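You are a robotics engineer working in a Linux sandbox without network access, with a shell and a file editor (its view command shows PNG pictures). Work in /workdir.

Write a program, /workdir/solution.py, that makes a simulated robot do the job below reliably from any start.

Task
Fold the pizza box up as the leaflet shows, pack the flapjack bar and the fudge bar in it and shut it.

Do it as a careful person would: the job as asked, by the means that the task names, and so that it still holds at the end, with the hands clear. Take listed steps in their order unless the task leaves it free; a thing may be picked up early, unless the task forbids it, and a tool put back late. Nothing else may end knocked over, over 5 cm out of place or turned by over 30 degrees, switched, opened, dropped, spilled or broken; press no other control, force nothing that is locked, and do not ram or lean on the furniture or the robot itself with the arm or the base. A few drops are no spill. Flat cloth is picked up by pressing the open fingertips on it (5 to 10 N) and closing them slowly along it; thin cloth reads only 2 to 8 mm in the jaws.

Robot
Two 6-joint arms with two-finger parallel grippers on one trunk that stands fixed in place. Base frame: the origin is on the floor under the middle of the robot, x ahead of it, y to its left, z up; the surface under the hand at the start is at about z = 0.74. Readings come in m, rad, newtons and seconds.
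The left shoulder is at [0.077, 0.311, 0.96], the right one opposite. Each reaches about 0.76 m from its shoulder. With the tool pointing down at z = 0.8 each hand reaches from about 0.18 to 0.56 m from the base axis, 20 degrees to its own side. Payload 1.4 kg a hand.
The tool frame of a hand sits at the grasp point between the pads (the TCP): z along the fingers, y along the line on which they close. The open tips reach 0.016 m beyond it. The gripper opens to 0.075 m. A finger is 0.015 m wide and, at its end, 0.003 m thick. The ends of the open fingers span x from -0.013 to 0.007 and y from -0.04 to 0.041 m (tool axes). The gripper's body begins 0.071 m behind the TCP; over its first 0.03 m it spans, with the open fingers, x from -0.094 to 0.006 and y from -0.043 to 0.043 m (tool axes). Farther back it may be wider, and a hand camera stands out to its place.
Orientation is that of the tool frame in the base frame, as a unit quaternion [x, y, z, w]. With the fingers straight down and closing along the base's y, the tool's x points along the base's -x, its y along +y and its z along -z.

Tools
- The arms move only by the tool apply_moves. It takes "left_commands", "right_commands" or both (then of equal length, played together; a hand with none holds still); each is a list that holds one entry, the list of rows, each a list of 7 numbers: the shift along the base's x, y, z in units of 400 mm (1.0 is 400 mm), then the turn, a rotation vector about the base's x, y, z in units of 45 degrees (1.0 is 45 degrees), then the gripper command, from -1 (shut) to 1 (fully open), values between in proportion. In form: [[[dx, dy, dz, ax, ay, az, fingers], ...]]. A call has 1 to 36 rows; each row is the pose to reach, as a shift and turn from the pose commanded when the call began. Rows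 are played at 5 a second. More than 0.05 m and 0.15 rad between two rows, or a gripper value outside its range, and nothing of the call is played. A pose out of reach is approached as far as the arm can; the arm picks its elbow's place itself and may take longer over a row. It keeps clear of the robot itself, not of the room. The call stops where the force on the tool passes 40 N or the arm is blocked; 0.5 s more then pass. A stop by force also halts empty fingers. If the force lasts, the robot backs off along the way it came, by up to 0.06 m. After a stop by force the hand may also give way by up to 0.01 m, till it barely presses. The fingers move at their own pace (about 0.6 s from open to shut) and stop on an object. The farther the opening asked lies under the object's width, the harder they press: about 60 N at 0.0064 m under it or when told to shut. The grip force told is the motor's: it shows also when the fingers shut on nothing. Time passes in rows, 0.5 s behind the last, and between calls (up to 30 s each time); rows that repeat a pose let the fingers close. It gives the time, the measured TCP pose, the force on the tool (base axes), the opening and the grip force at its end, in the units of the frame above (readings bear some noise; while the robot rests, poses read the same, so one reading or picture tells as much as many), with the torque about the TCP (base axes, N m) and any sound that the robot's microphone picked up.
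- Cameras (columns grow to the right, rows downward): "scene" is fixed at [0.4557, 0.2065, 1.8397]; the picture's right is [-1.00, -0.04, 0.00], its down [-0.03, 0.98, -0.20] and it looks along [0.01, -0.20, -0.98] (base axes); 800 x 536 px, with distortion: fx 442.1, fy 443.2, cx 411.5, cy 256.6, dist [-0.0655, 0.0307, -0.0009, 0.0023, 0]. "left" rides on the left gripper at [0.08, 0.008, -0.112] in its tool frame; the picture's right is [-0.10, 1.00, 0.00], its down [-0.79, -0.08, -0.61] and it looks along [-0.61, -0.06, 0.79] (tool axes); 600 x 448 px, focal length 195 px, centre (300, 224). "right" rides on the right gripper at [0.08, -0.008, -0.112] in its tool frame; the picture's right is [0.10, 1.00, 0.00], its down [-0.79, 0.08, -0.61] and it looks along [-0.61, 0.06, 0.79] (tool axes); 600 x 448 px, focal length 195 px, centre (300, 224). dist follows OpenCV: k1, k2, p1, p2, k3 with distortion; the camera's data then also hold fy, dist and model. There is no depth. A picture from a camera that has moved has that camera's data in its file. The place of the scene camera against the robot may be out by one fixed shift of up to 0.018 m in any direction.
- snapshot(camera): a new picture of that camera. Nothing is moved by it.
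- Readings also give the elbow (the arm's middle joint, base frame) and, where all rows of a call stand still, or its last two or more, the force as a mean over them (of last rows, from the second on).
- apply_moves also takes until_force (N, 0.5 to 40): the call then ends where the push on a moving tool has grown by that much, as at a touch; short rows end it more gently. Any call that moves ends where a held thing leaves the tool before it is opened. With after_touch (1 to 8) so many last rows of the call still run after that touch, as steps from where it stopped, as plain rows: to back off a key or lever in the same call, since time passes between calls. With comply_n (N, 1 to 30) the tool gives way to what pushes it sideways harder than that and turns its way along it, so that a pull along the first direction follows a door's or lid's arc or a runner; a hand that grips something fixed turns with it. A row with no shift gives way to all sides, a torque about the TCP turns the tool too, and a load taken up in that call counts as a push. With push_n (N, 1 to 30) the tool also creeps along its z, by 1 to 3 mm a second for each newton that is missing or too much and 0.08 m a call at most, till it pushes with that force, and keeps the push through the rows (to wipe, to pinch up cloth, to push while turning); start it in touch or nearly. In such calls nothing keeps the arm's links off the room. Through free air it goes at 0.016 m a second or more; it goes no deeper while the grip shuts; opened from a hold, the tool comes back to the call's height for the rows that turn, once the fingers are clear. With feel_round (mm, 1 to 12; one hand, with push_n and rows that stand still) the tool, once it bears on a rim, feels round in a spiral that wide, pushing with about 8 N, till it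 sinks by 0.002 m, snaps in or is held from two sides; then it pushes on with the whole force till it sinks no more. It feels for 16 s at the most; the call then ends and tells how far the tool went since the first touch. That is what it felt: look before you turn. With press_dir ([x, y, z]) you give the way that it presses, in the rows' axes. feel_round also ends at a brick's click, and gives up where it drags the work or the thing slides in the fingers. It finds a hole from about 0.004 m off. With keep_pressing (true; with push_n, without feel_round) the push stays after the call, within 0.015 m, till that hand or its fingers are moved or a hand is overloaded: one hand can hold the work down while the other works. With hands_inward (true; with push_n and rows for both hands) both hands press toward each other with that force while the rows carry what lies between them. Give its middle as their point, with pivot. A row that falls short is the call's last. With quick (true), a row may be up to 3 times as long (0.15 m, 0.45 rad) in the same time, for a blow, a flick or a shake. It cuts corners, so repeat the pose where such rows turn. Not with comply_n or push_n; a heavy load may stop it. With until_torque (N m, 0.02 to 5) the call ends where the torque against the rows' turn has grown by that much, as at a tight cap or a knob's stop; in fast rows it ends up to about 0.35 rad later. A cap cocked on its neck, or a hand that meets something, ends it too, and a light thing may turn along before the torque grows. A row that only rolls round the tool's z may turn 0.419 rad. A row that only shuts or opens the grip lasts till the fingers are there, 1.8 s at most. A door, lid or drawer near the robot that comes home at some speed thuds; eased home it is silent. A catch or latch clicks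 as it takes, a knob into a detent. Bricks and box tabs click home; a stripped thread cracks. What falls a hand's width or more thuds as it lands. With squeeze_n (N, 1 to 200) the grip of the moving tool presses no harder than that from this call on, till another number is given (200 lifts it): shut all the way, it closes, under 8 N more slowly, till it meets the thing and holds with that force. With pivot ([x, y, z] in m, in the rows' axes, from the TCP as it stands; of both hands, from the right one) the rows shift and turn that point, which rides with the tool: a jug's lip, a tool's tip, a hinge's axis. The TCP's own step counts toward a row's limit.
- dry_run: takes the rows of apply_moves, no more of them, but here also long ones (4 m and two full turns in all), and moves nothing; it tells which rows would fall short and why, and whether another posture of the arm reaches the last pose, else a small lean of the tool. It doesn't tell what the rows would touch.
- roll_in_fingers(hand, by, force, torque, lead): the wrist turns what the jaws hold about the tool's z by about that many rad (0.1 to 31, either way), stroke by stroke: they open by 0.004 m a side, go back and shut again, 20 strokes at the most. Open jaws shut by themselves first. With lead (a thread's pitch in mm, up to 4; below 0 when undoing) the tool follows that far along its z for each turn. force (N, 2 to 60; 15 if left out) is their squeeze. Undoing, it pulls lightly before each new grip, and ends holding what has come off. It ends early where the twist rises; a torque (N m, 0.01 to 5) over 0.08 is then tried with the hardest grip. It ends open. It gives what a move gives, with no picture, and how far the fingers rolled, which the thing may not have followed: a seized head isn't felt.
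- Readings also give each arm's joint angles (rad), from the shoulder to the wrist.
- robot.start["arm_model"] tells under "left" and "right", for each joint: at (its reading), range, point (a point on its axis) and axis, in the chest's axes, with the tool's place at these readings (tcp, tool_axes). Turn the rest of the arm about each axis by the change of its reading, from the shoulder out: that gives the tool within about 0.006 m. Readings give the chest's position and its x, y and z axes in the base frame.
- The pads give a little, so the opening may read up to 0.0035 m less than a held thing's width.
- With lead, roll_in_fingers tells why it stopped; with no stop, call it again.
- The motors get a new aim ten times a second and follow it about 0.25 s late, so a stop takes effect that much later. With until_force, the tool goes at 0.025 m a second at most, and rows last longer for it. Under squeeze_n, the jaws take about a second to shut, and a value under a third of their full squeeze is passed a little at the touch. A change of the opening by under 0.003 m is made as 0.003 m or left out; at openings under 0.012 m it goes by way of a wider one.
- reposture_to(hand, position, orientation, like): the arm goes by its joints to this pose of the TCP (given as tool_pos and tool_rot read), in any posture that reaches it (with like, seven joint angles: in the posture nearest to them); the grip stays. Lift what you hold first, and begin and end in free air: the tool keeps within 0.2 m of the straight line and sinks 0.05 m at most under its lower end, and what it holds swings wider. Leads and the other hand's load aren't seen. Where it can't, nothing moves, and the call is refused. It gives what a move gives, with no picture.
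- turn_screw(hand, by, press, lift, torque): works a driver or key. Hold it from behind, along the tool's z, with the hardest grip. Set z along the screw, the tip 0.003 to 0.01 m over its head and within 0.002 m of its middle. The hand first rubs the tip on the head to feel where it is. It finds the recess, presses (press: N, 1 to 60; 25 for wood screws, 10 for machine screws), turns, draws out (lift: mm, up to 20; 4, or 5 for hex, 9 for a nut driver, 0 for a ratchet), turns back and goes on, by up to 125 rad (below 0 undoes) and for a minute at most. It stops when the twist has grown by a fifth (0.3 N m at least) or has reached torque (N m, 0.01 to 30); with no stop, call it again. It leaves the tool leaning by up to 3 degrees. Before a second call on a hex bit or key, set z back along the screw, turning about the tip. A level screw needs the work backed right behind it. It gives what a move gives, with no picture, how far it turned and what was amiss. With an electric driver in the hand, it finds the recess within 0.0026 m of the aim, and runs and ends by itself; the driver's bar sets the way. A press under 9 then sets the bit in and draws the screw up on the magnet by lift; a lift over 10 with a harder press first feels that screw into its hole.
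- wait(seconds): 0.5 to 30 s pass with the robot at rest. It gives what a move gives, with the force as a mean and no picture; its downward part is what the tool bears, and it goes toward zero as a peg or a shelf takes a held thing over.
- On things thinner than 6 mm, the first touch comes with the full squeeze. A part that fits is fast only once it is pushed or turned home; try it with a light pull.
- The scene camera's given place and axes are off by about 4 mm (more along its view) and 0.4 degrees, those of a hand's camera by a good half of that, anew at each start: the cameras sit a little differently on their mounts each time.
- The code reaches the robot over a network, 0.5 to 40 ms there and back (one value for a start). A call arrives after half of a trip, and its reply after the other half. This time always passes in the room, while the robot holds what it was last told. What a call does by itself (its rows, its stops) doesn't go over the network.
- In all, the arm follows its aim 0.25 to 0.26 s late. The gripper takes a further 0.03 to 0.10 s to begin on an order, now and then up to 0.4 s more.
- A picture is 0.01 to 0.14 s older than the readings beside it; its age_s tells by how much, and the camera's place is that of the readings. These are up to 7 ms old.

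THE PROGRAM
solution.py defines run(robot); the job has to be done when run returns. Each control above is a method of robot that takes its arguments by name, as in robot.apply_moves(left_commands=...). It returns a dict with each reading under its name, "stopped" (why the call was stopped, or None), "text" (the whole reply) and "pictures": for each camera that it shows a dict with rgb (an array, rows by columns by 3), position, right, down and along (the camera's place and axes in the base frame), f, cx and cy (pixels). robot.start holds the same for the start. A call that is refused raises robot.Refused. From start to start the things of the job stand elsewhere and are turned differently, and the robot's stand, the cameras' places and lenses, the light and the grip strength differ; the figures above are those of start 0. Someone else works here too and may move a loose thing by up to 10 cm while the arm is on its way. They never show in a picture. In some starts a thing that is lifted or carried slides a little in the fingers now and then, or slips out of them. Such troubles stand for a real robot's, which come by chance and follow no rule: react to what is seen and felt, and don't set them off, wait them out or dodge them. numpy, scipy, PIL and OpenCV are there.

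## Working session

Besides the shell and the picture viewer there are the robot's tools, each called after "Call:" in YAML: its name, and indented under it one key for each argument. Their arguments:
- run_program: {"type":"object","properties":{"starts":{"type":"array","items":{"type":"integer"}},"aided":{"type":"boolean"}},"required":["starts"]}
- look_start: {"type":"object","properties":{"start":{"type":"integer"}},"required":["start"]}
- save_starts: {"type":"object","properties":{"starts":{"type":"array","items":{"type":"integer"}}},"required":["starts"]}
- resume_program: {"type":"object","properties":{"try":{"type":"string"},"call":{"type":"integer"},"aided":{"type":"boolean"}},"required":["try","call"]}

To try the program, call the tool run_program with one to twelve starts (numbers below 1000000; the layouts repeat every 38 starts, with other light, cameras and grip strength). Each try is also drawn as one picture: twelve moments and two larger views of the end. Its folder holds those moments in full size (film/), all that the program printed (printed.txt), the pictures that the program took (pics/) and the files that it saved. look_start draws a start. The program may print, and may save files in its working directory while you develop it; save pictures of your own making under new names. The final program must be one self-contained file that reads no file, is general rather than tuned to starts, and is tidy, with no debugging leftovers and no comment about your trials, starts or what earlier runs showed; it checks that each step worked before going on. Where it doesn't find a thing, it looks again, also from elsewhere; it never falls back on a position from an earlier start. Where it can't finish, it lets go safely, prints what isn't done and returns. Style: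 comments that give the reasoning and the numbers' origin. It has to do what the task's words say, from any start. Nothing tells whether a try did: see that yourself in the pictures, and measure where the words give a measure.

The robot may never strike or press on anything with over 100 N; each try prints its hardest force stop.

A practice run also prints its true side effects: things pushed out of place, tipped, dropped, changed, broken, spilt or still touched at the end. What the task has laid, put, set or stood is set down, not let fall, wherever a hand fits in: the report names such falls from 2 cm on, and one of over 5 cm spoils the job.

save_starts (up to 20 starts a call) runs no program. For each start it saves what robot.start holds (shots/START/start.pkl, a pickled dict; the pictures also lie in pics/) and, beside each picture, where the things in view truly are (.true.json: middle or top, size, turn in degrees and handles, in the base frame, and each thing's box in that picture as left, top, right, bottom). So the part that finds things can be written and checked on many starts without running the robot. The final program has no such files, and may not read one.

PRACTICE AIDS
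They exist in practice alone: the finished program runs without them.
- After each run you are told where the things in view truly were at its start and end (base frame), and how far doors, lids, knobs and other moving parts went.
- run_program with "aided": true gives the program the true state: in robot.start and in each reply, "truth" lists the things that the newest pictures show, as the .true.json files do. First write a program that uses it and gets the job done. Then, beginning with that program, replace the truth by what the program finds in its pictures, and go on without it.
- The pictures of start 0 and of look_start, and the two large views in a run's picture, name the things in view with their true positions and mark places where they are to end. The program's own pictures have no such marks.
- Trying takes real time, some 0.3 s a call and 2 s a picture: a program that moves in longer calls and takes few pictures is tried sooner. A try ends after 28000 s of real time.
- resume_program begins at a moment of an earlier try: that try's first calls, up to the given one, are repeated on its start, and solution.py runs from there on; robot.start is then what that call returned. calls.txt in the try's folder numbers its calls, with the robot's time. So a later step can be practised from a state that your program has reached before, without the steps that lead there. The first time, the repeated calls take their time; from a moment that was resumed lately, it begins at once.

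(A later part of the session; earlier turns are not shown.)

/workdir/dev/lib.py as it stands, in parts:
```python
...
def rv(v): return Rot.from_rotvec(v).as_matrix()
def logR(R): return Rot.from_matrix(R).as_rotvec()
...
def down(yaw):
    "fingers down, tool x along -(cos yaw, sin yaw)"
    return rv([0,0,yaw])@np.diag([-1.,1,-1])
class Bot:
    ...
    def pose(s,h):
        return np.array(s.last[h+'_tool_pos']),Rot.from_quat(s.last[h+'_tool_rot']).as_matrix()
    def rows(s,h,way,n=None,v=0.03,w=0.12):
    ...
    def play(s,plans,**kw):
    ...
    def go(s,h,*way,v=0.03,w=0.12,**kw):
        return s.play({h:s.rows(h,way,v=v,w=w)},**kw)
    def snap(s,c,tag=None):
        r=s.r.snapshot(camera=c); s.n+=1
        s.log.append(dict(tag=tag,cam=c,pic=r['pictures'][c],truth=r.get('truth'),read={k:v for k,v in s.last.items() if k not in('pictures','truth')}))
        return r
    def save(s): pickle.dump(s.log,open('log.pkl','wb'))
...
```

Call:
run_program:
  starts: [4]
  aided: true

```text
start 4: the program ran to its end; ended at 19 s after 17 calls; force stops 0; side effects: none; picture: runs/004_start4/film.png
truly, at the start (base frame, m): pizza box middle [0.464, -0.081, 0.741], turned 112.0 degrees; flapjack bar middle [0.65, 0.298, 0.748], turned -121.0 degrees; pizza box inside top [0.463, -0.082, 0.743], turned 112.0 degrees; fudge bar middle [0.669, 0.141, 0.748], turned -150.0 degrees; pizza box left lid wing middle [0.286, -0.265, 0.741], turned to 0.0 degrees (shut 90.0, open 0.0); pizza box left back ear middle [0.398, -0.23, 0.741], turned to 0.0 degrees (shut 90.0, open 0.0); leaflet middle [0.64, -0.336, 0.873], turned -138.0 degrees; damson jam jar middle [0.357, -0.838, 0.787], turned -121.0 degrees; pizza box lid middle [0.25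, -0.169, 0.741], turned to 0.0 degrees (shut 90.0, open 0.0); pizza box lid flap middle [0.15, -0.21, 0.741], turned to 0.0 degrees (shut 90.0, open 0.0); pizza box left side middle [0.507, -0.186, 0.741], turned to 0.0 degrees (shut 90.0, open 0.0); pizza box back wall middle [0.355, -0.126, 0.741], turned to -0.0 degrees (shut 90.0, open 0.0); lemon curd jar middle [0.279, -0.887, 0.787], turned -155.0 degrees
truly, at the end (base frame, m): pizza box middle [0.464, -0.081, 0.741], turned 112.0 degrees; flapjack bar middle [0.65, 0.298, 0.748], turned -121.0 degrees; pizza box inside top [0.463, -0.082, 0.743], turned 112.0 degrees; fudge bar middle [0.669, 0.141, 0.748], turned -150.0 degrees; pizza box left lid wing middle [0.286, -0.265, 0.741], turned to 0.0 degrees (shut 90.0, open 0.0); pizza box lid flap middle [0.15, -0.21, 0.741], turned to 0.0 degrees (shut 90.0, open 0.0); pizza box lid middle [0.25, -0.169, 0.741], turned to 0.0 degrees (shut 90.0, open 0.0); pizza box left back ear middle [0.398, -0.23, 0.741], turned to 0.0 degrees (shut 90.0, open 0.0); pizza box back wall middle [0.355, -0.126, 0.741], turned to -0.0 degrees (shut 90.0, open 0.0); pizza box right lid wing middle [0.208, -0.075, 0.741], turned to 0.0 degrees (shut 90.0, open 0.0); pizza box left side middle [0.507, -0.186, 0.741], turned to 0.0 degrees (shut 90.0, open 0.0); pizza box right back ear middle [0.313, -0.021, 0.741], turned to 0.0 degrees (shut 90.0, open 0.0); leaflet middle [0.64, -0.336, 0.873], turned -138.0 degrees
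truly, parts that move: pizza box left lid wing turns from 90 (shut) to 0 (open) degrees: 0 at the start, 0 to 0 on the way, 0 at the end; pizza box left back ear turns from 90 (shut) to 0 (open) degrees: 0 at the start, 0 to 0 on the way, 0 at the end; pizza box lid turns from 90 (shut) to 0 (open) degrees: 0 at the start, 0 to 0 on the way, 0 at the end; pizza box lid flap turns from 90 (shut) to 0 (open) degrees: 0 at the start, 0 to 0 on the way, 0 at the end; pizza box left side turns from 90 (shut) to 0 (open) degrees: 0 at the start, 0 to 0 on the way, 0 at the end; pizza box back wall turns from 90 (shut) to 0 (open) degrees: -0 at the start, -0 to -0 on the way, -0 at the end; pizza box right side turns from 90 (shut) to 0 (open) degrees: 0 at the start, 0 to 0 on the way, 0 at the end; pizza box right back ear turns from 90 (shut) to 0 (open) degrees: 0 at the start, 0 to 0 on the way, 0 at the end
[ 0.464 -0.081  0.741]
[-4.5 -0.4  3.7] [ 0.6 -0.2  0.2] [-9.0, -5.1, -2.0] [0.48, 0.859, 0.0, 0.908, 1.368, 1.564, 0.476] []
time_s: 3.6
left_tool_pos: [0.2514, 0.4781, 0.9923]
left_tool_rot: [-0.002, 1.0, 0.008, -0.001]
left_force: [-0.9, 0.6, -0.2]
left_ft_torque: [0.04, 0.03, -0.01]
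left_width: 0.0749
left_finger_force: 0.0
left_joint angles: [-0.641, 0.08, 0.0, 1.693, 1.358, 1.585, -0.637]
left_elbow: [0.0929, 0.325, 1.2231]
right_tool_pos: [0.4355, -0.0804, 0.9037]
right_tool_rot: [-0.002, 1.0, 0.005, 0.002]
right_force: [-9.0, -5.1, -2.0]
right_ft_torque: [0.05, -0.04, 0.05]
right_width: 0.0749
right_finger_force: 0.0
right_joint angles: [0.48, 0.859, 0.0, 0.908, 1.368, 1.564, 0.476]
right_elbow: [0.2551, -0.199, 1.1331]
right joints allow a turn about the tool's z of: [1.571, -2.618]
chest position: [-0.0001, 0.0001, 0.9601]
chest axes: [[1.0, 0.0, 0.0], [0.0, 1.0, 0.0], [0.0, 0.0, 1.0]] dict_keys(['stopped', 'text', 'time_s', 'left_tool_pos', 'left_tool_rot', 'left_force', 'left_ft_torque', 'left_width', 'left_finger_force', 'left_joint angles', 'left_elbow', 'right_tool_pos', 'right_tool_rot', 'right_force', 'right_ft_torque', 'right_width', 'right_finger_force', 'right_joint angles', 'right_elbow', "right joints allow a turn about the tool's z of", 'chest position', 'chest axes', 'truth', 'pictures'])
[ 2.   4.4 13.5] [  0.7 -25.4   0.1] [-4.8, -1.6, -2.0] [0.473, 0.993, 0.0, 0.71, 1.482, 1.534, 0.468] []
[-3.9  2.1 12.6] [ -0.3 -22.3  -0.2] [5.8, 2.1, 0.1] [0.361, 0.602, 0.0, 1.492, 1.15, 1.538, 0.361] []
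[-26.2 -44.6  27. ] [ 10.7 -24.6  -8.7] [-3.7, -2.2, -0.4] [0.522, 1.171, 0.0, 0.454, 1.445, 1.55, 0.269] []
[-45.5 -55.2  20.7] [  7.8 -19.6  -7.8] [3.9, 2.7, 0.5] [0.208, 0.098, 0.0, 2.178, 0.899, 1.557, -0.058] []
[-45.9 -55.4  21.4] [20.  -9.  -8.6] [-5.8, -4.7, -0.2] [0.497, 0.508, 0.0, 1.627, 1.03, 1.571, -0.553] []
[-43.8 -54.5  18.4] [-19.  -10.1  -6.7] [3.4, 0.2, -1.1] [0.295, 0.394, 0.0, 1.806, 0.951, 1.548, 1.415] []
```

```bash
cd /workdir; cat > dev/tile.py <<'E'
import sys,cv2,numpy as np,os
# tile.py out cols scale files...
out,cols,sc=sys.argv[1],int(sys.argv[2]),float(sys.argv[3])
ims=[]
for f in sys.argv[4:]:
    im=cv2.imread(f); im=cv2.resize(im,None,fx=sc,fy=sc,interpolation=cv2.INTER_AREA if sc<1 else cv2.INTER_CUBIC)
    cv2.putText(im,os.path.basename(f)[:-4],(4,16),0,0.55,(0,255,255),1); ims.append(im)
H=max(i.shape[0] for i in ims);W=max(i.shape[1] for i in ims)
ims=[cv2.copyMakeBorder(i,0,H-i.shape[0],0,W-i.shape[1],0) for i in ims]
while len(ims)%cols: ims.append(np.zeros_like(ims[0]))
cv2.imwrite(out,np.vstack([np.hstack(ims[i:i+cols]) for i in range(0,len(ims),cols)]),[1,92])
E
ls runs/004_start4/pics; python3 dev/tile.py view/a.jpg 3 1 runs/004_start4/pics/0{02,04,06,08,10,12,14,16}_right.png
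```

```text
000_left.json
000_left.png
000_right.json
000_right.png
000_scene.json
000_scene.png
002_right.json
002_right.png
004_right.json
004_right.png
007_right.json
007_right.png
009_right.json
009_right.png
011_right.json
011_right.png
014_right.json
014_right.png
016_right.json
016_right.png
019_right.json
019_right.png
020_scene.json
020_scene.png[ WARN:0@0.023] global loadsave.cpp:275 findDecoder imread_('runs/004_start4/pics/006_right.png'): can't open/read file: check file path/integrity
Traceback (most recent call last):
  File "/workdir/dev/tile.py", line 6, in <module>
    im=cv2.imread(f); im=cv2.resize(im,None,fx=sc,fy=sc,interpolation=cv2.INTER_AREA if sc<1 else cv2.INTER_CUBIC)
                         ~~~~~~~~~~^^^^^^^^^^^^^^^^^^^^^^^^^^^^^^^^^^^^^^^^^^^^^^^^^^^^^^^^^^^^^^^^^^^^^^^^^^^^^^^
cv2.error: OpenCV(4.12.0) /io/opencv/modules/imgproc/src/resize.cpp:4208: error: (-215:Assertion failed) !ssize.empty() in function 'resize'
```

View /workdir/view/a.jpg

```text
The path /workdir/view/a.jpg does not exist. Please provide a valid path.
```

```bash
cd /workdir; python3 dev/tile.py view/a.jpg 3 1 runs/004_start4/pics/0{02,07,09,11,14,19}_right.png
```

```text
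(no output)
```

View /workdir/view/a.jpg

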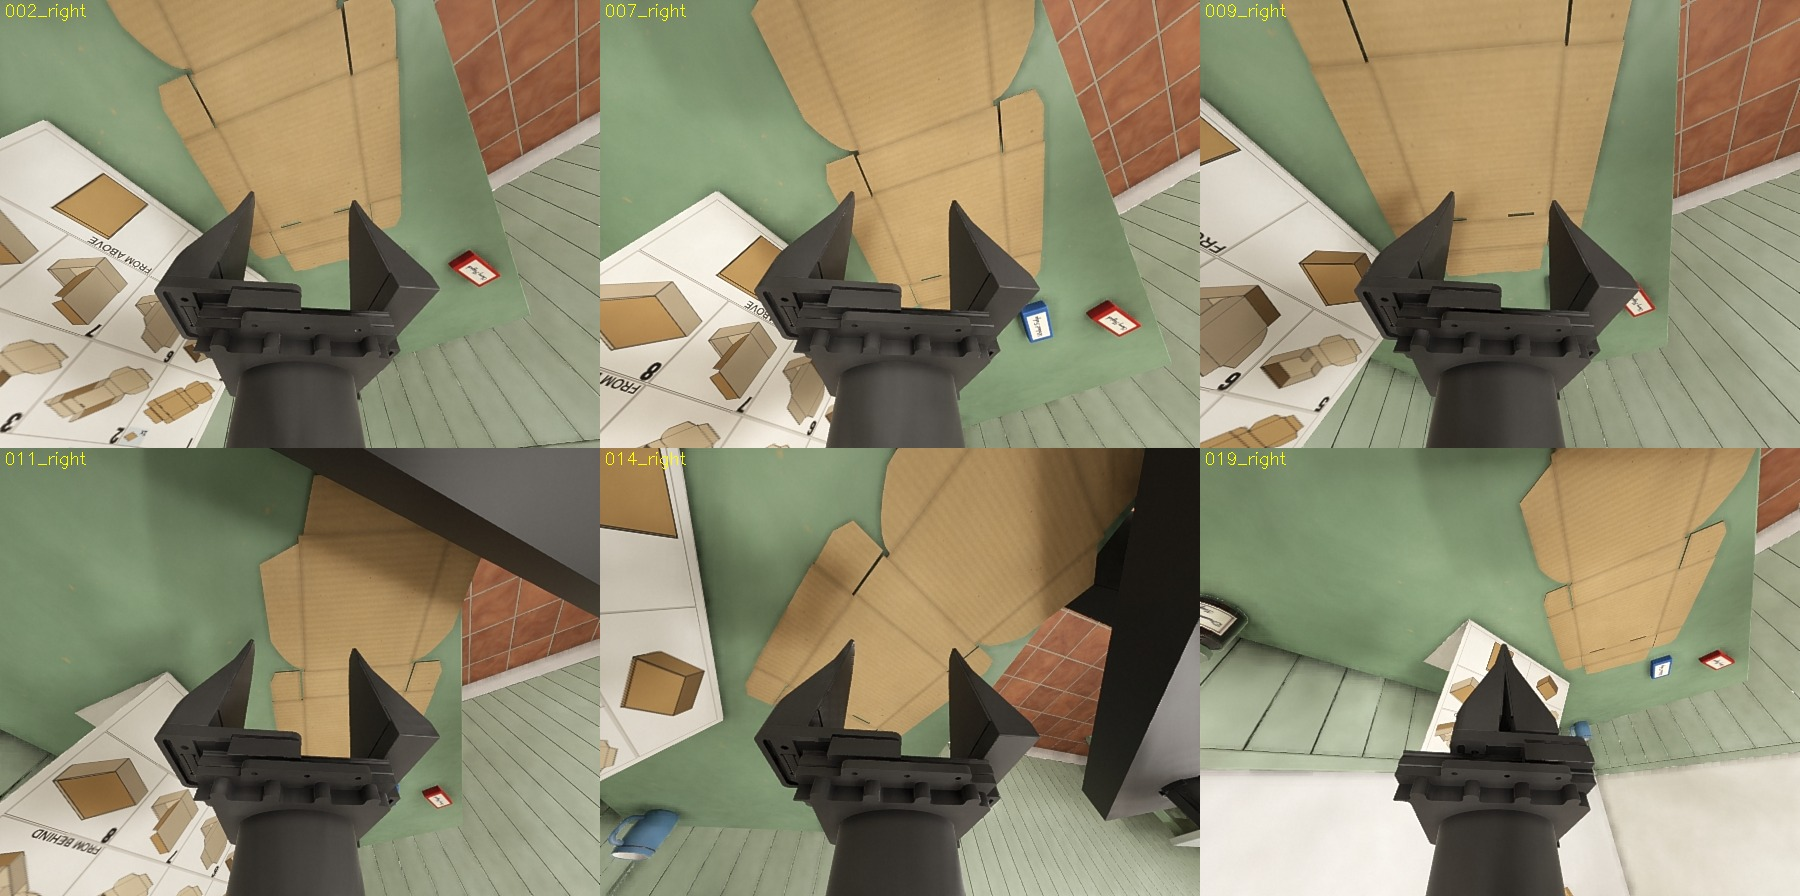

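```bash
cd /workdir; cat > dev/tmpl.py <<'E'
import json,os,numpy as np,pickle,cv2
def proj(pic,P):
    d=P-np.array(pic['position']); x=d@np.array(pic['right']);y=d@np.array(pic['down']);z=d@np.array(pic['along'])
    x=x/z;y=y/z
    if 'dist' in pic:
        k1,k2,p1,p2,k3=pic['dist']; r2=x*x+y*y; k=1+k1*r2+k2*r2*r2+k3*r2**3
        x,y=x*k+2*p1*x*y+p2*(r2+2*x*x),y*k+p1*(r2+2*y*y)+2*p2*x*y
    return np.stack([pic['f']*x+pic['cx'],pic.get('fy',pic['f'])*y+pic['cy']],-1)
def frame(s):
    T={}
    for c in ('scene','left','right'):
        for t in json.load(open(f'shots/{s}/pics/000_{c}.true.json'))['things']: T[t['name']]=t
    c=np.array(T['pizza box']['centre'])
    names={'inner wall':177.6,'wall top':148.1,'front wall':118.3,'back wall':-118.3,'lid':-231.3,'lid flap':-339.8}
    f=sum(v*(np.array(T['pizza box '+n]['centre'])-c) for n,v in names.items() if 'pizza box '+n in T)
    u=f/np.linalg.norm(f); v=np.array([-u[1],u[0],0])
    return c,u,v,T
if __name__=='__main__':
    res=0.0005
    U,V=np.meshgrid(np.arange(-0.39,0.235,res),np.arange(0.165,-0.165,-res))
    ims={}
    for s in os.listdir('shots'):
        c,u,v,T=frame(s); pic=pickle.load(open(f'shots/{s}/start.pkl','rb'))['pictures']['scene']
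        P=c+U[...,None]*u+V[...,None]*v; P[...,2]=0.7425
        q=proj(pic,P).astype(np.float32)
        ims[s]=cv2.remap(pic['rgb'],q[...,0],q[...,1],cv2.INTER_CUBIC)
    def feat(im):
        im=im.astype(np.float32); return (im[...,0]-im[...,1])/(im.sum(-1)+30)
    ref=cv2.GaussianBlur(feat(ims['6']),(0,0),3)
    acc=[];Ws=[]
    for s,im in ims.items():
        hsv=cv2.cvtColor(im,cv2.COLOR_RGB2HSV)
        bad=(hsv[...,1]<45)|(hsv[...,2]<70)|((hsv[...,0]<12))
        bad=cv2.dilate(cv2.morphologyEx(bad.astype(np.uint8),cv2.MORPH_OPEN,np.ones((13,13))),np.ones((31,31)))>0
        W=np.eye(2,3,dtype=np.float32)
        try:
            for sg in (12,3):
                cc,W=cv2.findTransformECC(cv2.GaussianBlur(feat(ims['6']),(0,0),sg),cv2.GaussianBlur(feat(im),(0,0),sg),W,cv2.MOTION_AFFINE,(3,60,1e-5),(~bad).astype(np.uint8),1)
        except Exception as e: print(s,'fail'); continue
        if cc<0.93: continue
        a=cv2.warpAffine(im,W,im.shape[1::-1],flags=cv2.INTER_CUBIC+cv2.WARP_INVERSE_MAP).astype(np.float32)
        bb=cv2.warpAffine(bad.astype(np.uint8),W,im.shape[1::-1],flags=cv2.INTER_NEAREST+cv2.WARP_INVERSE_MAP,borderValue=1)>0
        a[bb]=np.nan; a*=np.array([200,160,105])/np.nanmedian(a[250:400,850:1100],axis=(0,1)); acc.append(a); Ws.append(W)
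    print(len(acc)); 
    m=np.nan_to_num(np.nanmedian(acc,0)).clip(0,255).astype(np.uint8)
    W=np.mean(Ws,0); print(W)
    m=cv2.warpAffine(m,W,m.shape[1::-1],flags=cv2.INTER_CUBIC)
    cv2.imwrite('view/tmpl.png',m[...,::-1])
E
python3 dev/tmpl.py 2>&1 | grep -v Warn
```

```text
  m=np.nan_to_num(np.nanmedian(acc,0)).clip(0,255).astype(np.uint8)
17
[[ 1.0028588e+00 -4.1581634e-03  5.7563028e+00]
 [ 7.5534382e-04  1.0044416e+00  4.2519870e+00]]
```

View /workdir/view/tmpl.png

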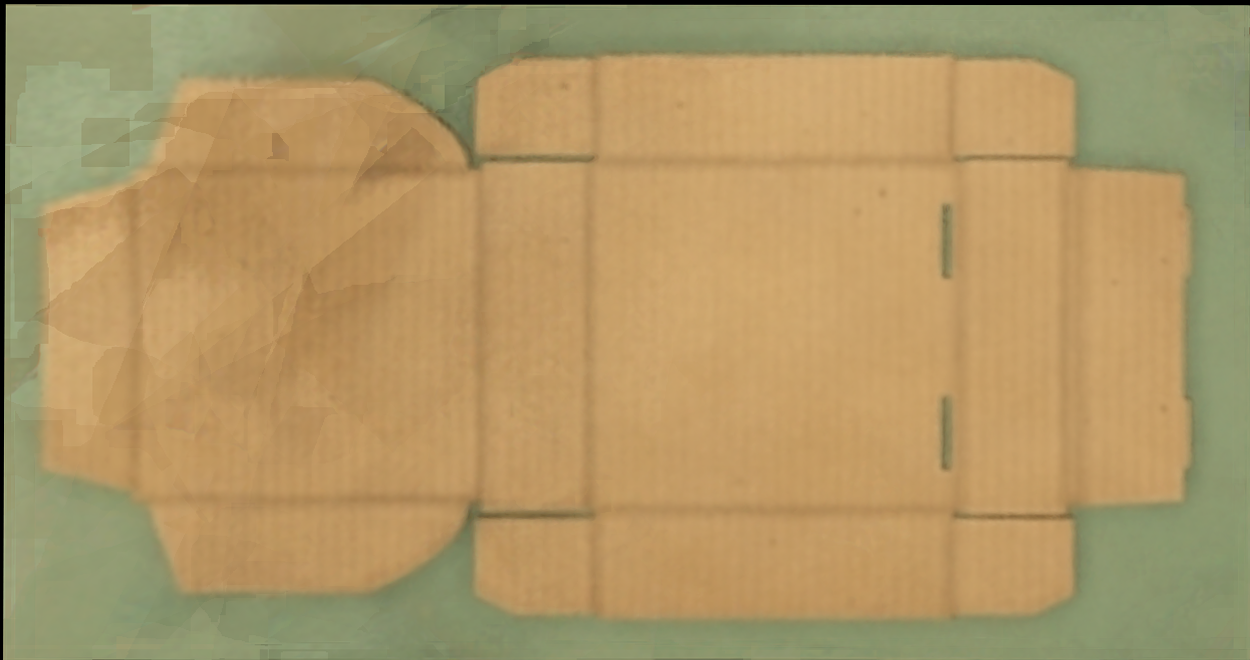

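```bash
cd /workdir; cat > dev/top.py <<'E'
import sys; sys.path.insert(0,'dev')
from tmpl import *
res=0.004
Y,X=np.meshgrid(np.arange(0.5,-0.7,-res),np.arange(0.95,-0.1,-res))
ims=[]
for s in sorted(os.listdir('shots'),key=int)[:36]:
    pic=pickle.load(open(f'shots/{s}/start.pkl','rb'))['pictures']['scene']
    q=proj(pic,np.stack([X,Y,0*X+0.741],-1)).astype(np.float32)
    im=cv2.remap(pic['rgb'],q[...,0],q[...,1],cv2.INTER_LINEAR)[...,::-1].copy()
    px=lambda x,y:(int((0.5-y)/res),int((0.95-x)/res))
    for y in (0.3,-0.3):
        cv2.circle(im,px(0.06,y),int(0.5/res),(255,255,0),1); cv2.circle(im,px(0.06,y),3,(255,255,0),-1)
    cv2.drawMarker(im,px(0.3,0),(0,0,255),0,8)
    cv2.putText(im,s,(5,20),0,0.7,(0,0,255),2); ims.append(im)
cv2.imwrite('view/a.jpg',np.vstack([np.hstack(ims[i:i+6]) for i in range(0,36,6)]))
E
python3 dev/top.py
```

```text
(no output)
```

View /workdir/view/a.jpg

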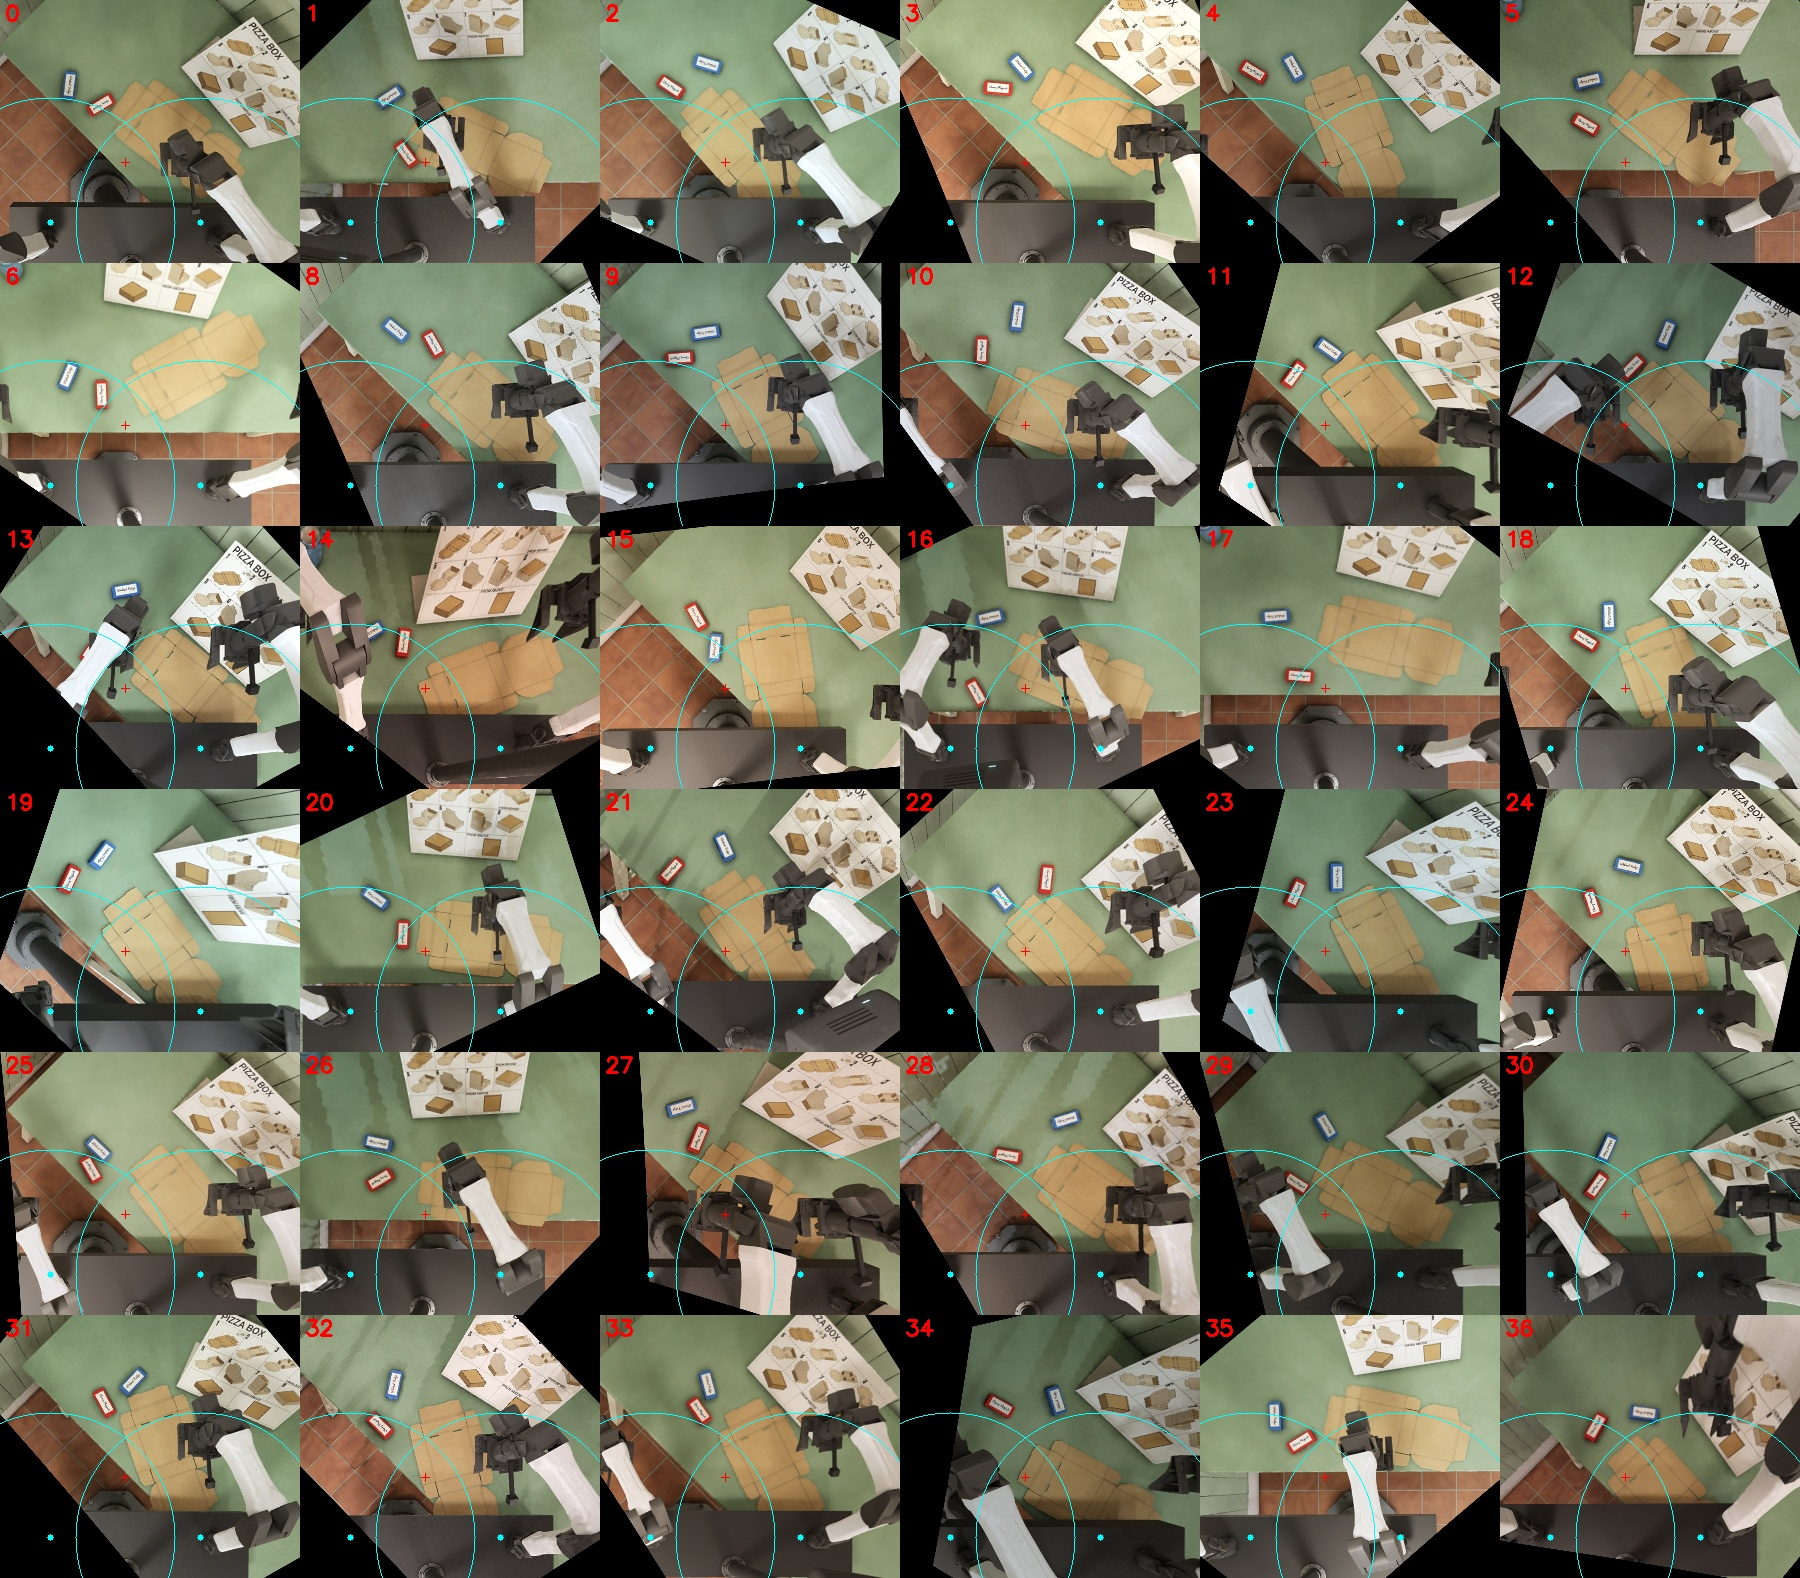

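```bash
cd /workdir; cat >> dev/lib.py <<'E'
SIDE={'left':1,'right':-1}
LO=np.array([-2.58,-1.536,0.035,-1.536,0.035,-2.059]);HI=np.array([2.58,2.059,3.054,1.536,3.107,2.059])
def ik(h,p,R):
    W=p-R@np.array([0.044,0,0.1666])-np.array([0.06,0.3*SIDE[h],0.96])
    az=np.arctan2(W[1],W[0]); er=np.array([np.cos(az),np.sin(az),0]); et=np.array([-er[1],er[0],0])
    z=R[:,2]; q5=np.arcsin(np.clip(z@et,-1,1)); a=np.arctan2(z@er,z[2])%(2*np.pi)
    r=np.hypot(W[0],W[1])-0.02-0.0737*np.sin(a); zz=W[2]-0.0737*np.cos(a)
    c=(r*r+zz*zz-0.264**2-0.2523**2)/(2*0.264*0.2523)
    if abs(c)>1: return None
    e=np.arccos(c); q2=np.arctan2(r,zz)-np.arctan2(0.2523*np.sin(e),0.264+0.2523*np.cos(e)); q3=e+0.2401
    x0=np.cos(a)*er-np.sin(a)*Z; y0=np.cross(z,x0)
    q6=np.arctan2(R[:,0]@y0,R[:,0]@x0)
    s=-SIDE[h]
    return np.array([s*az,q2,q3,a-q2-q3,np.pi/2-s*q5,s*q6])
def margin(h,p,R):
    q=ik(h,p,R)
    if q is None: return -1
    m=np.minimum(q-LO,HI-q); m[2]=min(m[2],q[2]-0.24-0.15)
    return m.min()
E
python3 - <<'E'
import sys; sys.path.insert(0,'dev')
from lib import *
L=pickle.load(open('runs/004_start4/log.pkl','rb'))
for l in L[:7]:
  for h in ('right','left'):
    r=l['read']; q=np.delete(r[h+'_joint angles'],2)
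    print(h,np.round(ik(h,np.array(r[h+'_tool_pos']),Rot.from_quat(r[h+'_tool_rot']).as_matrix())-q,3))
E
```

```text
right [ 0.    -0.002  0.001 -0.    -0.     0.   ]
left [ 0.001  0.001  0.     0.002 -0.     0.001]
right [-0.     0.001 -0.001  0.001  0.001 -0.   ]
left [ 0.001  0.001 -0.     0.002 -0.     0.001]
right [-0.001  0.001  0.001  0.001 -0.002  0.002]
left [ 0.001  0.001  0.     0.002 -0.     0.001]
right [-0.    -0.009  0.017 -0.01  -0.     0.   ]
left [ 0.001  0.001 -0.     0.002 -0.     0.001]
right [-0.001 -0.001  0.002 -0.001 -0.001 -0.   ]
left [ 0.001  0.001 -0.     0.002 -0.     0.001]
right [ 0.001 -0.002  0.    -0.002  0.     0.001]
left [ 0.     0.001 -0.     0.002 -0.     0.002]
right [-0.     0.     0.002  0.001 -0.001 -0.   ]
left [ 0.001  0.001 -0.     0.002 -0.     0.001]
```

```bash
cd /workdir; cat >> dev/lib.py <<'E'
def orient(az,tilt=0,roll=0):
    az,tilt,roll=np.radians([az,tilt,roll])
    return rv([0,0,az])@rv([0,-tilt,0])@down(0)@rv([0,0,-roll])
class Box:
    def __init__(s,r):
        t=T(r); b=t['pizza box']; s.c=np.array(b['centre']); s.c[2]=0.74; a=np.radians(b['yaw'])
        s.v=np.array([np.cos(a),np.sin(a),0]); s.u=np.array([s.v[1],-s.v[0],0]); s.az=b['yaw']-90
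    def P(s,u,v,z=0): return s.c+(u*s.u+v*s.v+z*Z)/1000
    def uv(s,p): d=p-s.c; return np.round(np.array([d@s.u,d@s.v,d[2]])*1000,1)
TIP=np.array([-0.002,0,0.016])
def tcp(tip,R,off=TIP): return np.array(tip)-R@off
def ang(r):
    t=T(r); return ' '.join(f"{''.join(w[0] for w in k.split())}={v['now']:.0f}" for k,v in t.items() if 'now' in v and abs(v['now'])>=1)+(' box %s %s t%s'%(t['pizza box']['centre'],t['pizza box']['yaw'],t['pizza box']['tilt']) if 'pizza box' in t else '')
def rep(b,B,h,tag=''):
    p,R=b.pose(h); pc,Rc=b.cmd[h]; f=np.array(b.last[h+'_force'])
    print(tag,h[0],'tip',B.uv(p+R@TIP),'cmd',B.uv(pc+Rc@TIP),'dR',np.round(np.degrees(logR(R@Rc.T)),1),'F',np.round([f@B.u,f@B.v,f[2]],1),'|',ang(b.last))
np.set_printoptions(suppress=True,linewidth=200)
E
cat > dev/e.py <<'E'
def run(robot):
    b=Bot(robot); B=Box(robot.start)
    RL=orient(-50,15,0); RR=orient(B.az,0,0)
    b.play({'left':b.rows('left',[(tcp(B.P(40,50,150),RL),RL,-1)]),'right':b.rows('right',[(tcp(B.P(-50,-165,120),RR),RR,-1)])})
    b.snap('scene')
    b.go('left',(tcp(B.P(40,50,20),RL),RL)); rep(b,B,'left')
    for z in (10,5,0,-5,-10,-15,-20):
        b.go('left',(tcp(B.P(40,50,z),RL),RL)); rep(b,B,'left')
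    b.go('right',(tcp(B.P(-50,-165,20),RR),RR)); rep(b,B,'right')
    for z in (10,5,0,-5):
        b.go('right',(tcp(B.P(-50,-165,z),RR),RR)); rep(b,B,'right')
    b.snap('right')
    for v in (-155,-150,-145,-140,-135,-130,-125):
        b.go('right',(tcp(B.P(-50,v,-3),RR),RR)); rep(b,B,'right')
    b.snap('right')
    for v,z in ((-125,2),(-125,7),(-125,12),(-120,18),(-110,24),(-95,28),(-80,28)):
        b.go('right',(tcp(B.P(-50,v,z),RR),RR)); rep(b,B,'right')
    b.snap('right');b.snap('left');b.snap('scene')
    b.go('right',(tcp(B.P(-50,-160,50),RR),RR)); rep(b,B,'right')
    b.snap('right');
    b.save()
E
cat dev/lib.py dev/e.py > solution.py
```

```text
(no output)
```

Call:
run_program:
  starts: [2]
  aided: true

```text
start 2: the program ran to its end; ended at 26 s after 36 calls; force stops 0; side effects: stall box is still touched; picture: runs/005_start2/film.png
truly, at the start (base frame, m): pizza box middle [0.393, -0.017, 0.741], turned 131.0 degrees; flapjack bar middle [0.594, 0.215, 0.748], turned -124.0 degrees; pizza box inside top [0.392, -0.018, 0.743], turned 131.0 degrees; fudge bar middle [0.683, 0.07, 0.748], turned 73.0 degrees; pizza box back wall middle [0.304, -0.095, 0.741], turned to -0.0 degrees (shut 90.0, open 0.0); pizza box left back ear middle [0.379, -0.179, 0.741], turned to 0.0 degrees (shut 90.0, open 0.0); pizza box lid middle [0.219, -0.169, 0.741], turned to 0.0 degrees (shut 90.0, open 0.0); pizza box right back ear middle [0.23, -0.009, 0.741], turned to 0.0 degrees (shut 90.0, open 0.0); pizza box left lid wing middle [0.284, -0.249, 0.741], turned to 0.0 degrees (shut 90.0, open 0.0); pizza box right lid wing middle [0.149, -0.094, 0.741], turned to 0.0 degrees (shut 90.0, open 0.0); pizza box left side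 middle [0.467, -0.102, 0.741], turned to -0.0 degrees (shut 90.0, open 0.0); pizza box right side middle [0.318, 0.068, 0.741], turned to -0.0 degrees (shut 90.0, open 0.0); pizza box lid flap middle [0.138, -0.241, 0.741], turned to 0.0 degrees (shut 90.0, open 0.0); pizza box front wall middle [0.482, 0.061, 0.741], turned to -0.0 degrees (shut 90.0, open 0.0); pizza box left front ear middle [0.556, -0.024, 0.741], turned to -0.0 degrees (shut 90.0, open 0.0); pizza box right front ear middle [0.407, 0.146, 0.741], turned to -0.0 degrees (shut 90.0, open 0.0)
truly, at the end (base frame, m): pizza box middle [0.392, -0.017, 0.741], turned 131.0 degrees; flapjack bar middle [0.594, 0.215, 0.748], turned -124.0 degrees; pizza box inside top [0.391, -0.018, 0.743], turned 131.0 degrees; fudge bar middle [0.683, 0.07, 0.748], turned 73.0 degrees; pizza box right side middle [0.318, 0.069, 0.742], turned to 0.0 degrees (shut 90.0, open 0.0); pizza box left side middle [0.467, -0.102, 0.742], turned to 0.2 degrees (shut 90.0, open 0.0); pizza box right front ear middle [0.407, 0.146, 0.742], turned to 0.0 degrees (shut 90.0, open 0.0); pizza box front wall middle [0.482, 0.061, 0.742], turned to 0.0 degrees (shut 90.0, open 0.0); pizza box left back ear middle [0.378, -0.179, 0.742], turned to 0.0 degrees (shut 90.0, open 0.0); pizza box wall top middle [0.504, 0.08, 0.742], turned to -0.0 degrees (shut 90.0, open 0.0); pizza box inner wall middle [0.526, 0.1, 0.742], turned to -0.0 degrees (shut 90.0, open 0.0); pizza box right back ear middle [0.23, -0.009, 0.742], turned to 0.0 degrees (shut 90.0, open 0.0); pizza box back wall middle [0.303, -0.094, 0.742], turned to 0.0 degrees (shut 90.0, open 0.0); pizza box left front ear middle [0.555, -0.025, 0.742], turned to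 0.0 degrees (shut 90.0, open 0.0); pizza box left lid wing middle [0.283, -0.248, 0.742], turned to -0.0 degrees (shut 90.0, open 0.0); pizza box lid middle [0.218, -0.168, 0.742], turned to -0.0 degrees (shut 90.0, open 0.0)
truly, parts that move: pizza box back wall turns from 90 (shut) to 0 (open) degrees: -0 at the start, -0 to -0 on the way, 0 at the end; pizza box left back ear turns from 90 (shut) to 0 (open) degrees: 0 at the start, 0 to 0 on the way, 0 at the end; pizza box lid turns from 90 (shut) to 0 (open) degrees: 0 at the start, 0 to 0 on the way, -0 at the end; pizza box right back ear turns from 90 (shut) to 0 (open) degrees: 0 at the start, 0 to 0 on the way, 0 at the end; pizza box left lid wing turns from 90 (shut) to 0 (open) degrees: 0 at the start, 0 to 0 on the way, -0 at the end; pizza box right lid wing turns from 90 (shut) to 0 (open) degrees: 0 at the start, 0 to 0 on the way, 0 at the end; pizza box left side turns from 90 (shut) to 0 (open) degrees: -0 at the start, -0 to 4.4 on the way, 0.2 at the end; pizza box right side turns from 90 (shut) to 0 (open) degrees: -0 at the start, -0 to -0 on the way, 0 at the end
.0 t0
 r tip [ -48.1 -164.    17.2] cmd [ -50. -165.   10.] dR [ 0.3 -0.6 -0.3] F [1.2 0.2 0.9] |  box [0.393, -0.017, 0.741] 131.0 t0
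 r tip [ -49.  -163.9   11.5] cmd [ -50. -165.    5.] dR [ 0.2 -0.2 -0.3] F [-1.2  1.2  1. ] |  box [0.393, -0.017, 0.741] 131.0 t0
 r tip [ -47.6 -164.4    6.7] cmd [ -50. -165.    0.] dR [ 0.3 -0.4 -0.3] F [-2.5  1.7  1.7] |  box [0.393, -0.017, 0.741] 131.0 t0
 r tip [ -46.6 -164.5    2.2] cmd [ -50. -165.   -5.] dR [ 0.3 -0.6 -0.1] F [0.2 0.6 2.3] |  box [0.393, -0.017, 0.741] 131.0 t0
 r tip [ -48.6 -160.8    0. ] cmd [ -50. -155.   -3.] dR [ 0.3 -0.4 -0.1] F [ 7.2 -4.5  1.3] |  box [0.393, -0.017, 0.741] 131.0 t0
 r tip [ -48.7 -160.5   -0.3] cmd [ -50. -150.   -3.] dR [-0.4 -1.  -0. ] F [ 3.3 -2.9  2.1] |  box [0.393, -0.017, 0.741] 131.0 t0
 r tip [ -48.1 -158.2   -0.5] cmd [ -50. -145.   -3.] dR [-1.1 -1.4 -0. ] F [ 3.4 -3.3  0.2] |  box [0.393, -0.017, 0.741] 131.0 t0
 r tip [ -48.1 -156.8   -0.4] cmd [ -50. -140.   -3.] dR [-1.3 -1.7  0.1] F [ 6.7 -5.1  1.4] |  box [0.393, -0.017, 0.741] 131.0 t0
 r tip [ -48.  -152.2   -0.7] cmd [ -50. -135.   -3.] dR [-1.7 -2.   0.2] F [ 4.4 -5.2  2.4] |  box [0.393, -0.017, 0.741] 131.0 t0
 r tip [ -47.8 -147.8   -0.5] cmd [ -50. -130.   -3.] dR [-1.8 -2.   0.1] F [ 3.8 -4.3  0.8] |  box [0.393, -0.017, 0.741] 131.0 t0
 r tip [ -48.  -144.9   -0.5] cmd [ -50. -125.   -3.] dR [-1.8 -2.3  0. ] F [ 4.2 -4.8  1.3] |  box [0.393, -0.017, 0.741] 131.0 t0
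 r tip [ -48.3 -144.7   -0.4] cmd [ -50. -125.    2.] dR [-1.9 -2.2  0. ] F [ 2.5 -4.9 -1.4] |  box [0.393, -0.017, 0.741] 131.0 t0
 r tip [ -48.7 -144.8    0.3] cmd [ -50. -125.    7.] dR [-2.  -2.1  0. ] F [ 4.  -5.3 -1.4] |  box [0.393, -0.017, 0.741] 131.0 t0
 r tip [ -49.  -144.     3.7] cmd [ -50. -125.   12.] dR [-2.  -2.1  0. ] F [ 3.7 -5.2 -3.1] | ls=4 box [0.393, -0.017, 0.742] 131.0 t0
 r tip [ -48.8 -125.    12.9] cmd [ -50. -120.   18.] dR [-0.7 -0.5  0.6] F [ 3.3 -1.  -1.1] |  box [0.392, -0.017, 0.741] 131.0 t0
 r tip [ -50.4 -113.4   19.1] cmd [ -50. -110.   24.] dR [-0.7 -0.1  0.1] F [ 4.  -2.1 -2.9] |  box [0.392, -0.017, 0.741] 131.0 t0
 r tip [-49.9 -98.8  22.6] cmd [-50. -95.  28.] dR [-0.7 -0.1  0.2] F [ 3.9 -1.8 -1.2] |  box [0.392, -0.017, 0.741] 131.0 t0
 r tip [-51.4 -83.8  23.9] cmd [-50. -80.  28.] dR [-0.8  0.1  0.2] F [ 4.7 -1.  -1.2] |  box [0.392, -0.017, 0.741] 131.0 t0
 r tip [ -50.7 -158.9   53.2] cmd [ -50. -160.   50.] dR [-0.3 -0.7 -0.3] F [-3.   1.4  1. ] |  box [0.392, -0.017, 0.741] 131.0 t0
```

```bash
cd /workdir; head -12 runs/005_start2/printed.txt | cut -c1-110; ls runs/005_start2/pics/*.png; python3 dev/tile.py view/a.jpg 2 1 $(ls runs/005_start2/pics/*.png | tail -n +6 | head -4)
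```

```text
 l tip [40.  46.4 27.6] cmd [40. 50. 20.] dR [-0.6 -0.3 -0.2] F [0.4 0.7 1.8] |  box [0.393, -0.017, 0.741] 13
 l tip [39.8 47.4 16.3] cmd [40. 50. 10.] dR [-0.6 -0.2 -0.2] F [ 0.4 -0.   1.9] |  box [0.393, -0.017, 0.741]
 l tip [40.1 46.4 12. ] cmd [40. 50.  5.] dR [-0.5 -0.4 -0. ] F [ 0.  -1.2  2.4] |  box [0.393, -0.017, 0.741]
 l tip [40.4 46.9  6.2] cmd [40. 50.  0.] dR [-0.5 -0.4 -0. ] F [ 1.3 -2.9  0.8] |  box [0.393, -0.017, 0.741]
 l tip [40.1 46.8  5.6] cmd [40. 50. -5.] dR [-0.5 -0.4 -0. ] F [ 1.3 -0.9  5.4] |  box [0.393, -0.017, 0.741]
 l tip [39.9 46.8  5.1] cmd [ 40.  50. -10.] dR [-0.5 -0.4 -0. ] F [0.3 0.4 7.3] |  box [0.393, -0.017, 0.741]
 l tip [40.2 46.8  4.8] cmd [ 40.  50. -15.] dR [-0.5 -0.4 -0. ] F [ 0.5  2.4 10.9] |  box [0.393, -0.017, 0.7
 l tip [40.  46.8  4.5] cmd [ 40.  50. -20.] dR [-0.5 -0.4 -0. ] F [-0.4  3.7 11.1] |  box [0.393, -0.017, 0.7
 r tip [ -46.8 -164.2   28. ] cmd [ -50. -165.   20.] dR [ 0.4 -0.7 -0.1] F [-1.6  1.1  2.6] |  box [0.393, -0
 r tip [ -48.1 -164.    17.2] cmd [ -50. -165.   10.] dR [ 0.3 -0.6 -0.3] F [1.2 0.2 0.9] |  box [0.393, -0.01
 r tip [ -49.  -163.9   11.5] cmd [ -50. -165.    5.] dR [ 0.2 -0.2 -0.3] F [-1.2  1.2  1. ] |  box [0.393, -0
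 r tip [ -47.6 -164.4    6.7] cmd [ -50. -165.    0.] dR [ 0.3 -0.4 -0.3] F [-2.5  1.7  1.7] |  box [0.393, -0
runs/005_start2/pics/000_left.png
runs/005_start2/pics/000_right.png
runs/005_start2/pics/000_scene.png
runs/005_start2/pics/002_scene.png
runs/005_start2/pics/018_right.png
runs/005_start2/pics/027_right.png
runs/005_start2/pics/036_right.png
runs/005_start2/pics/037_left.png
runs/005_start2/pics/038_scene.png
runs/005_start2/pics/040_right.png
```

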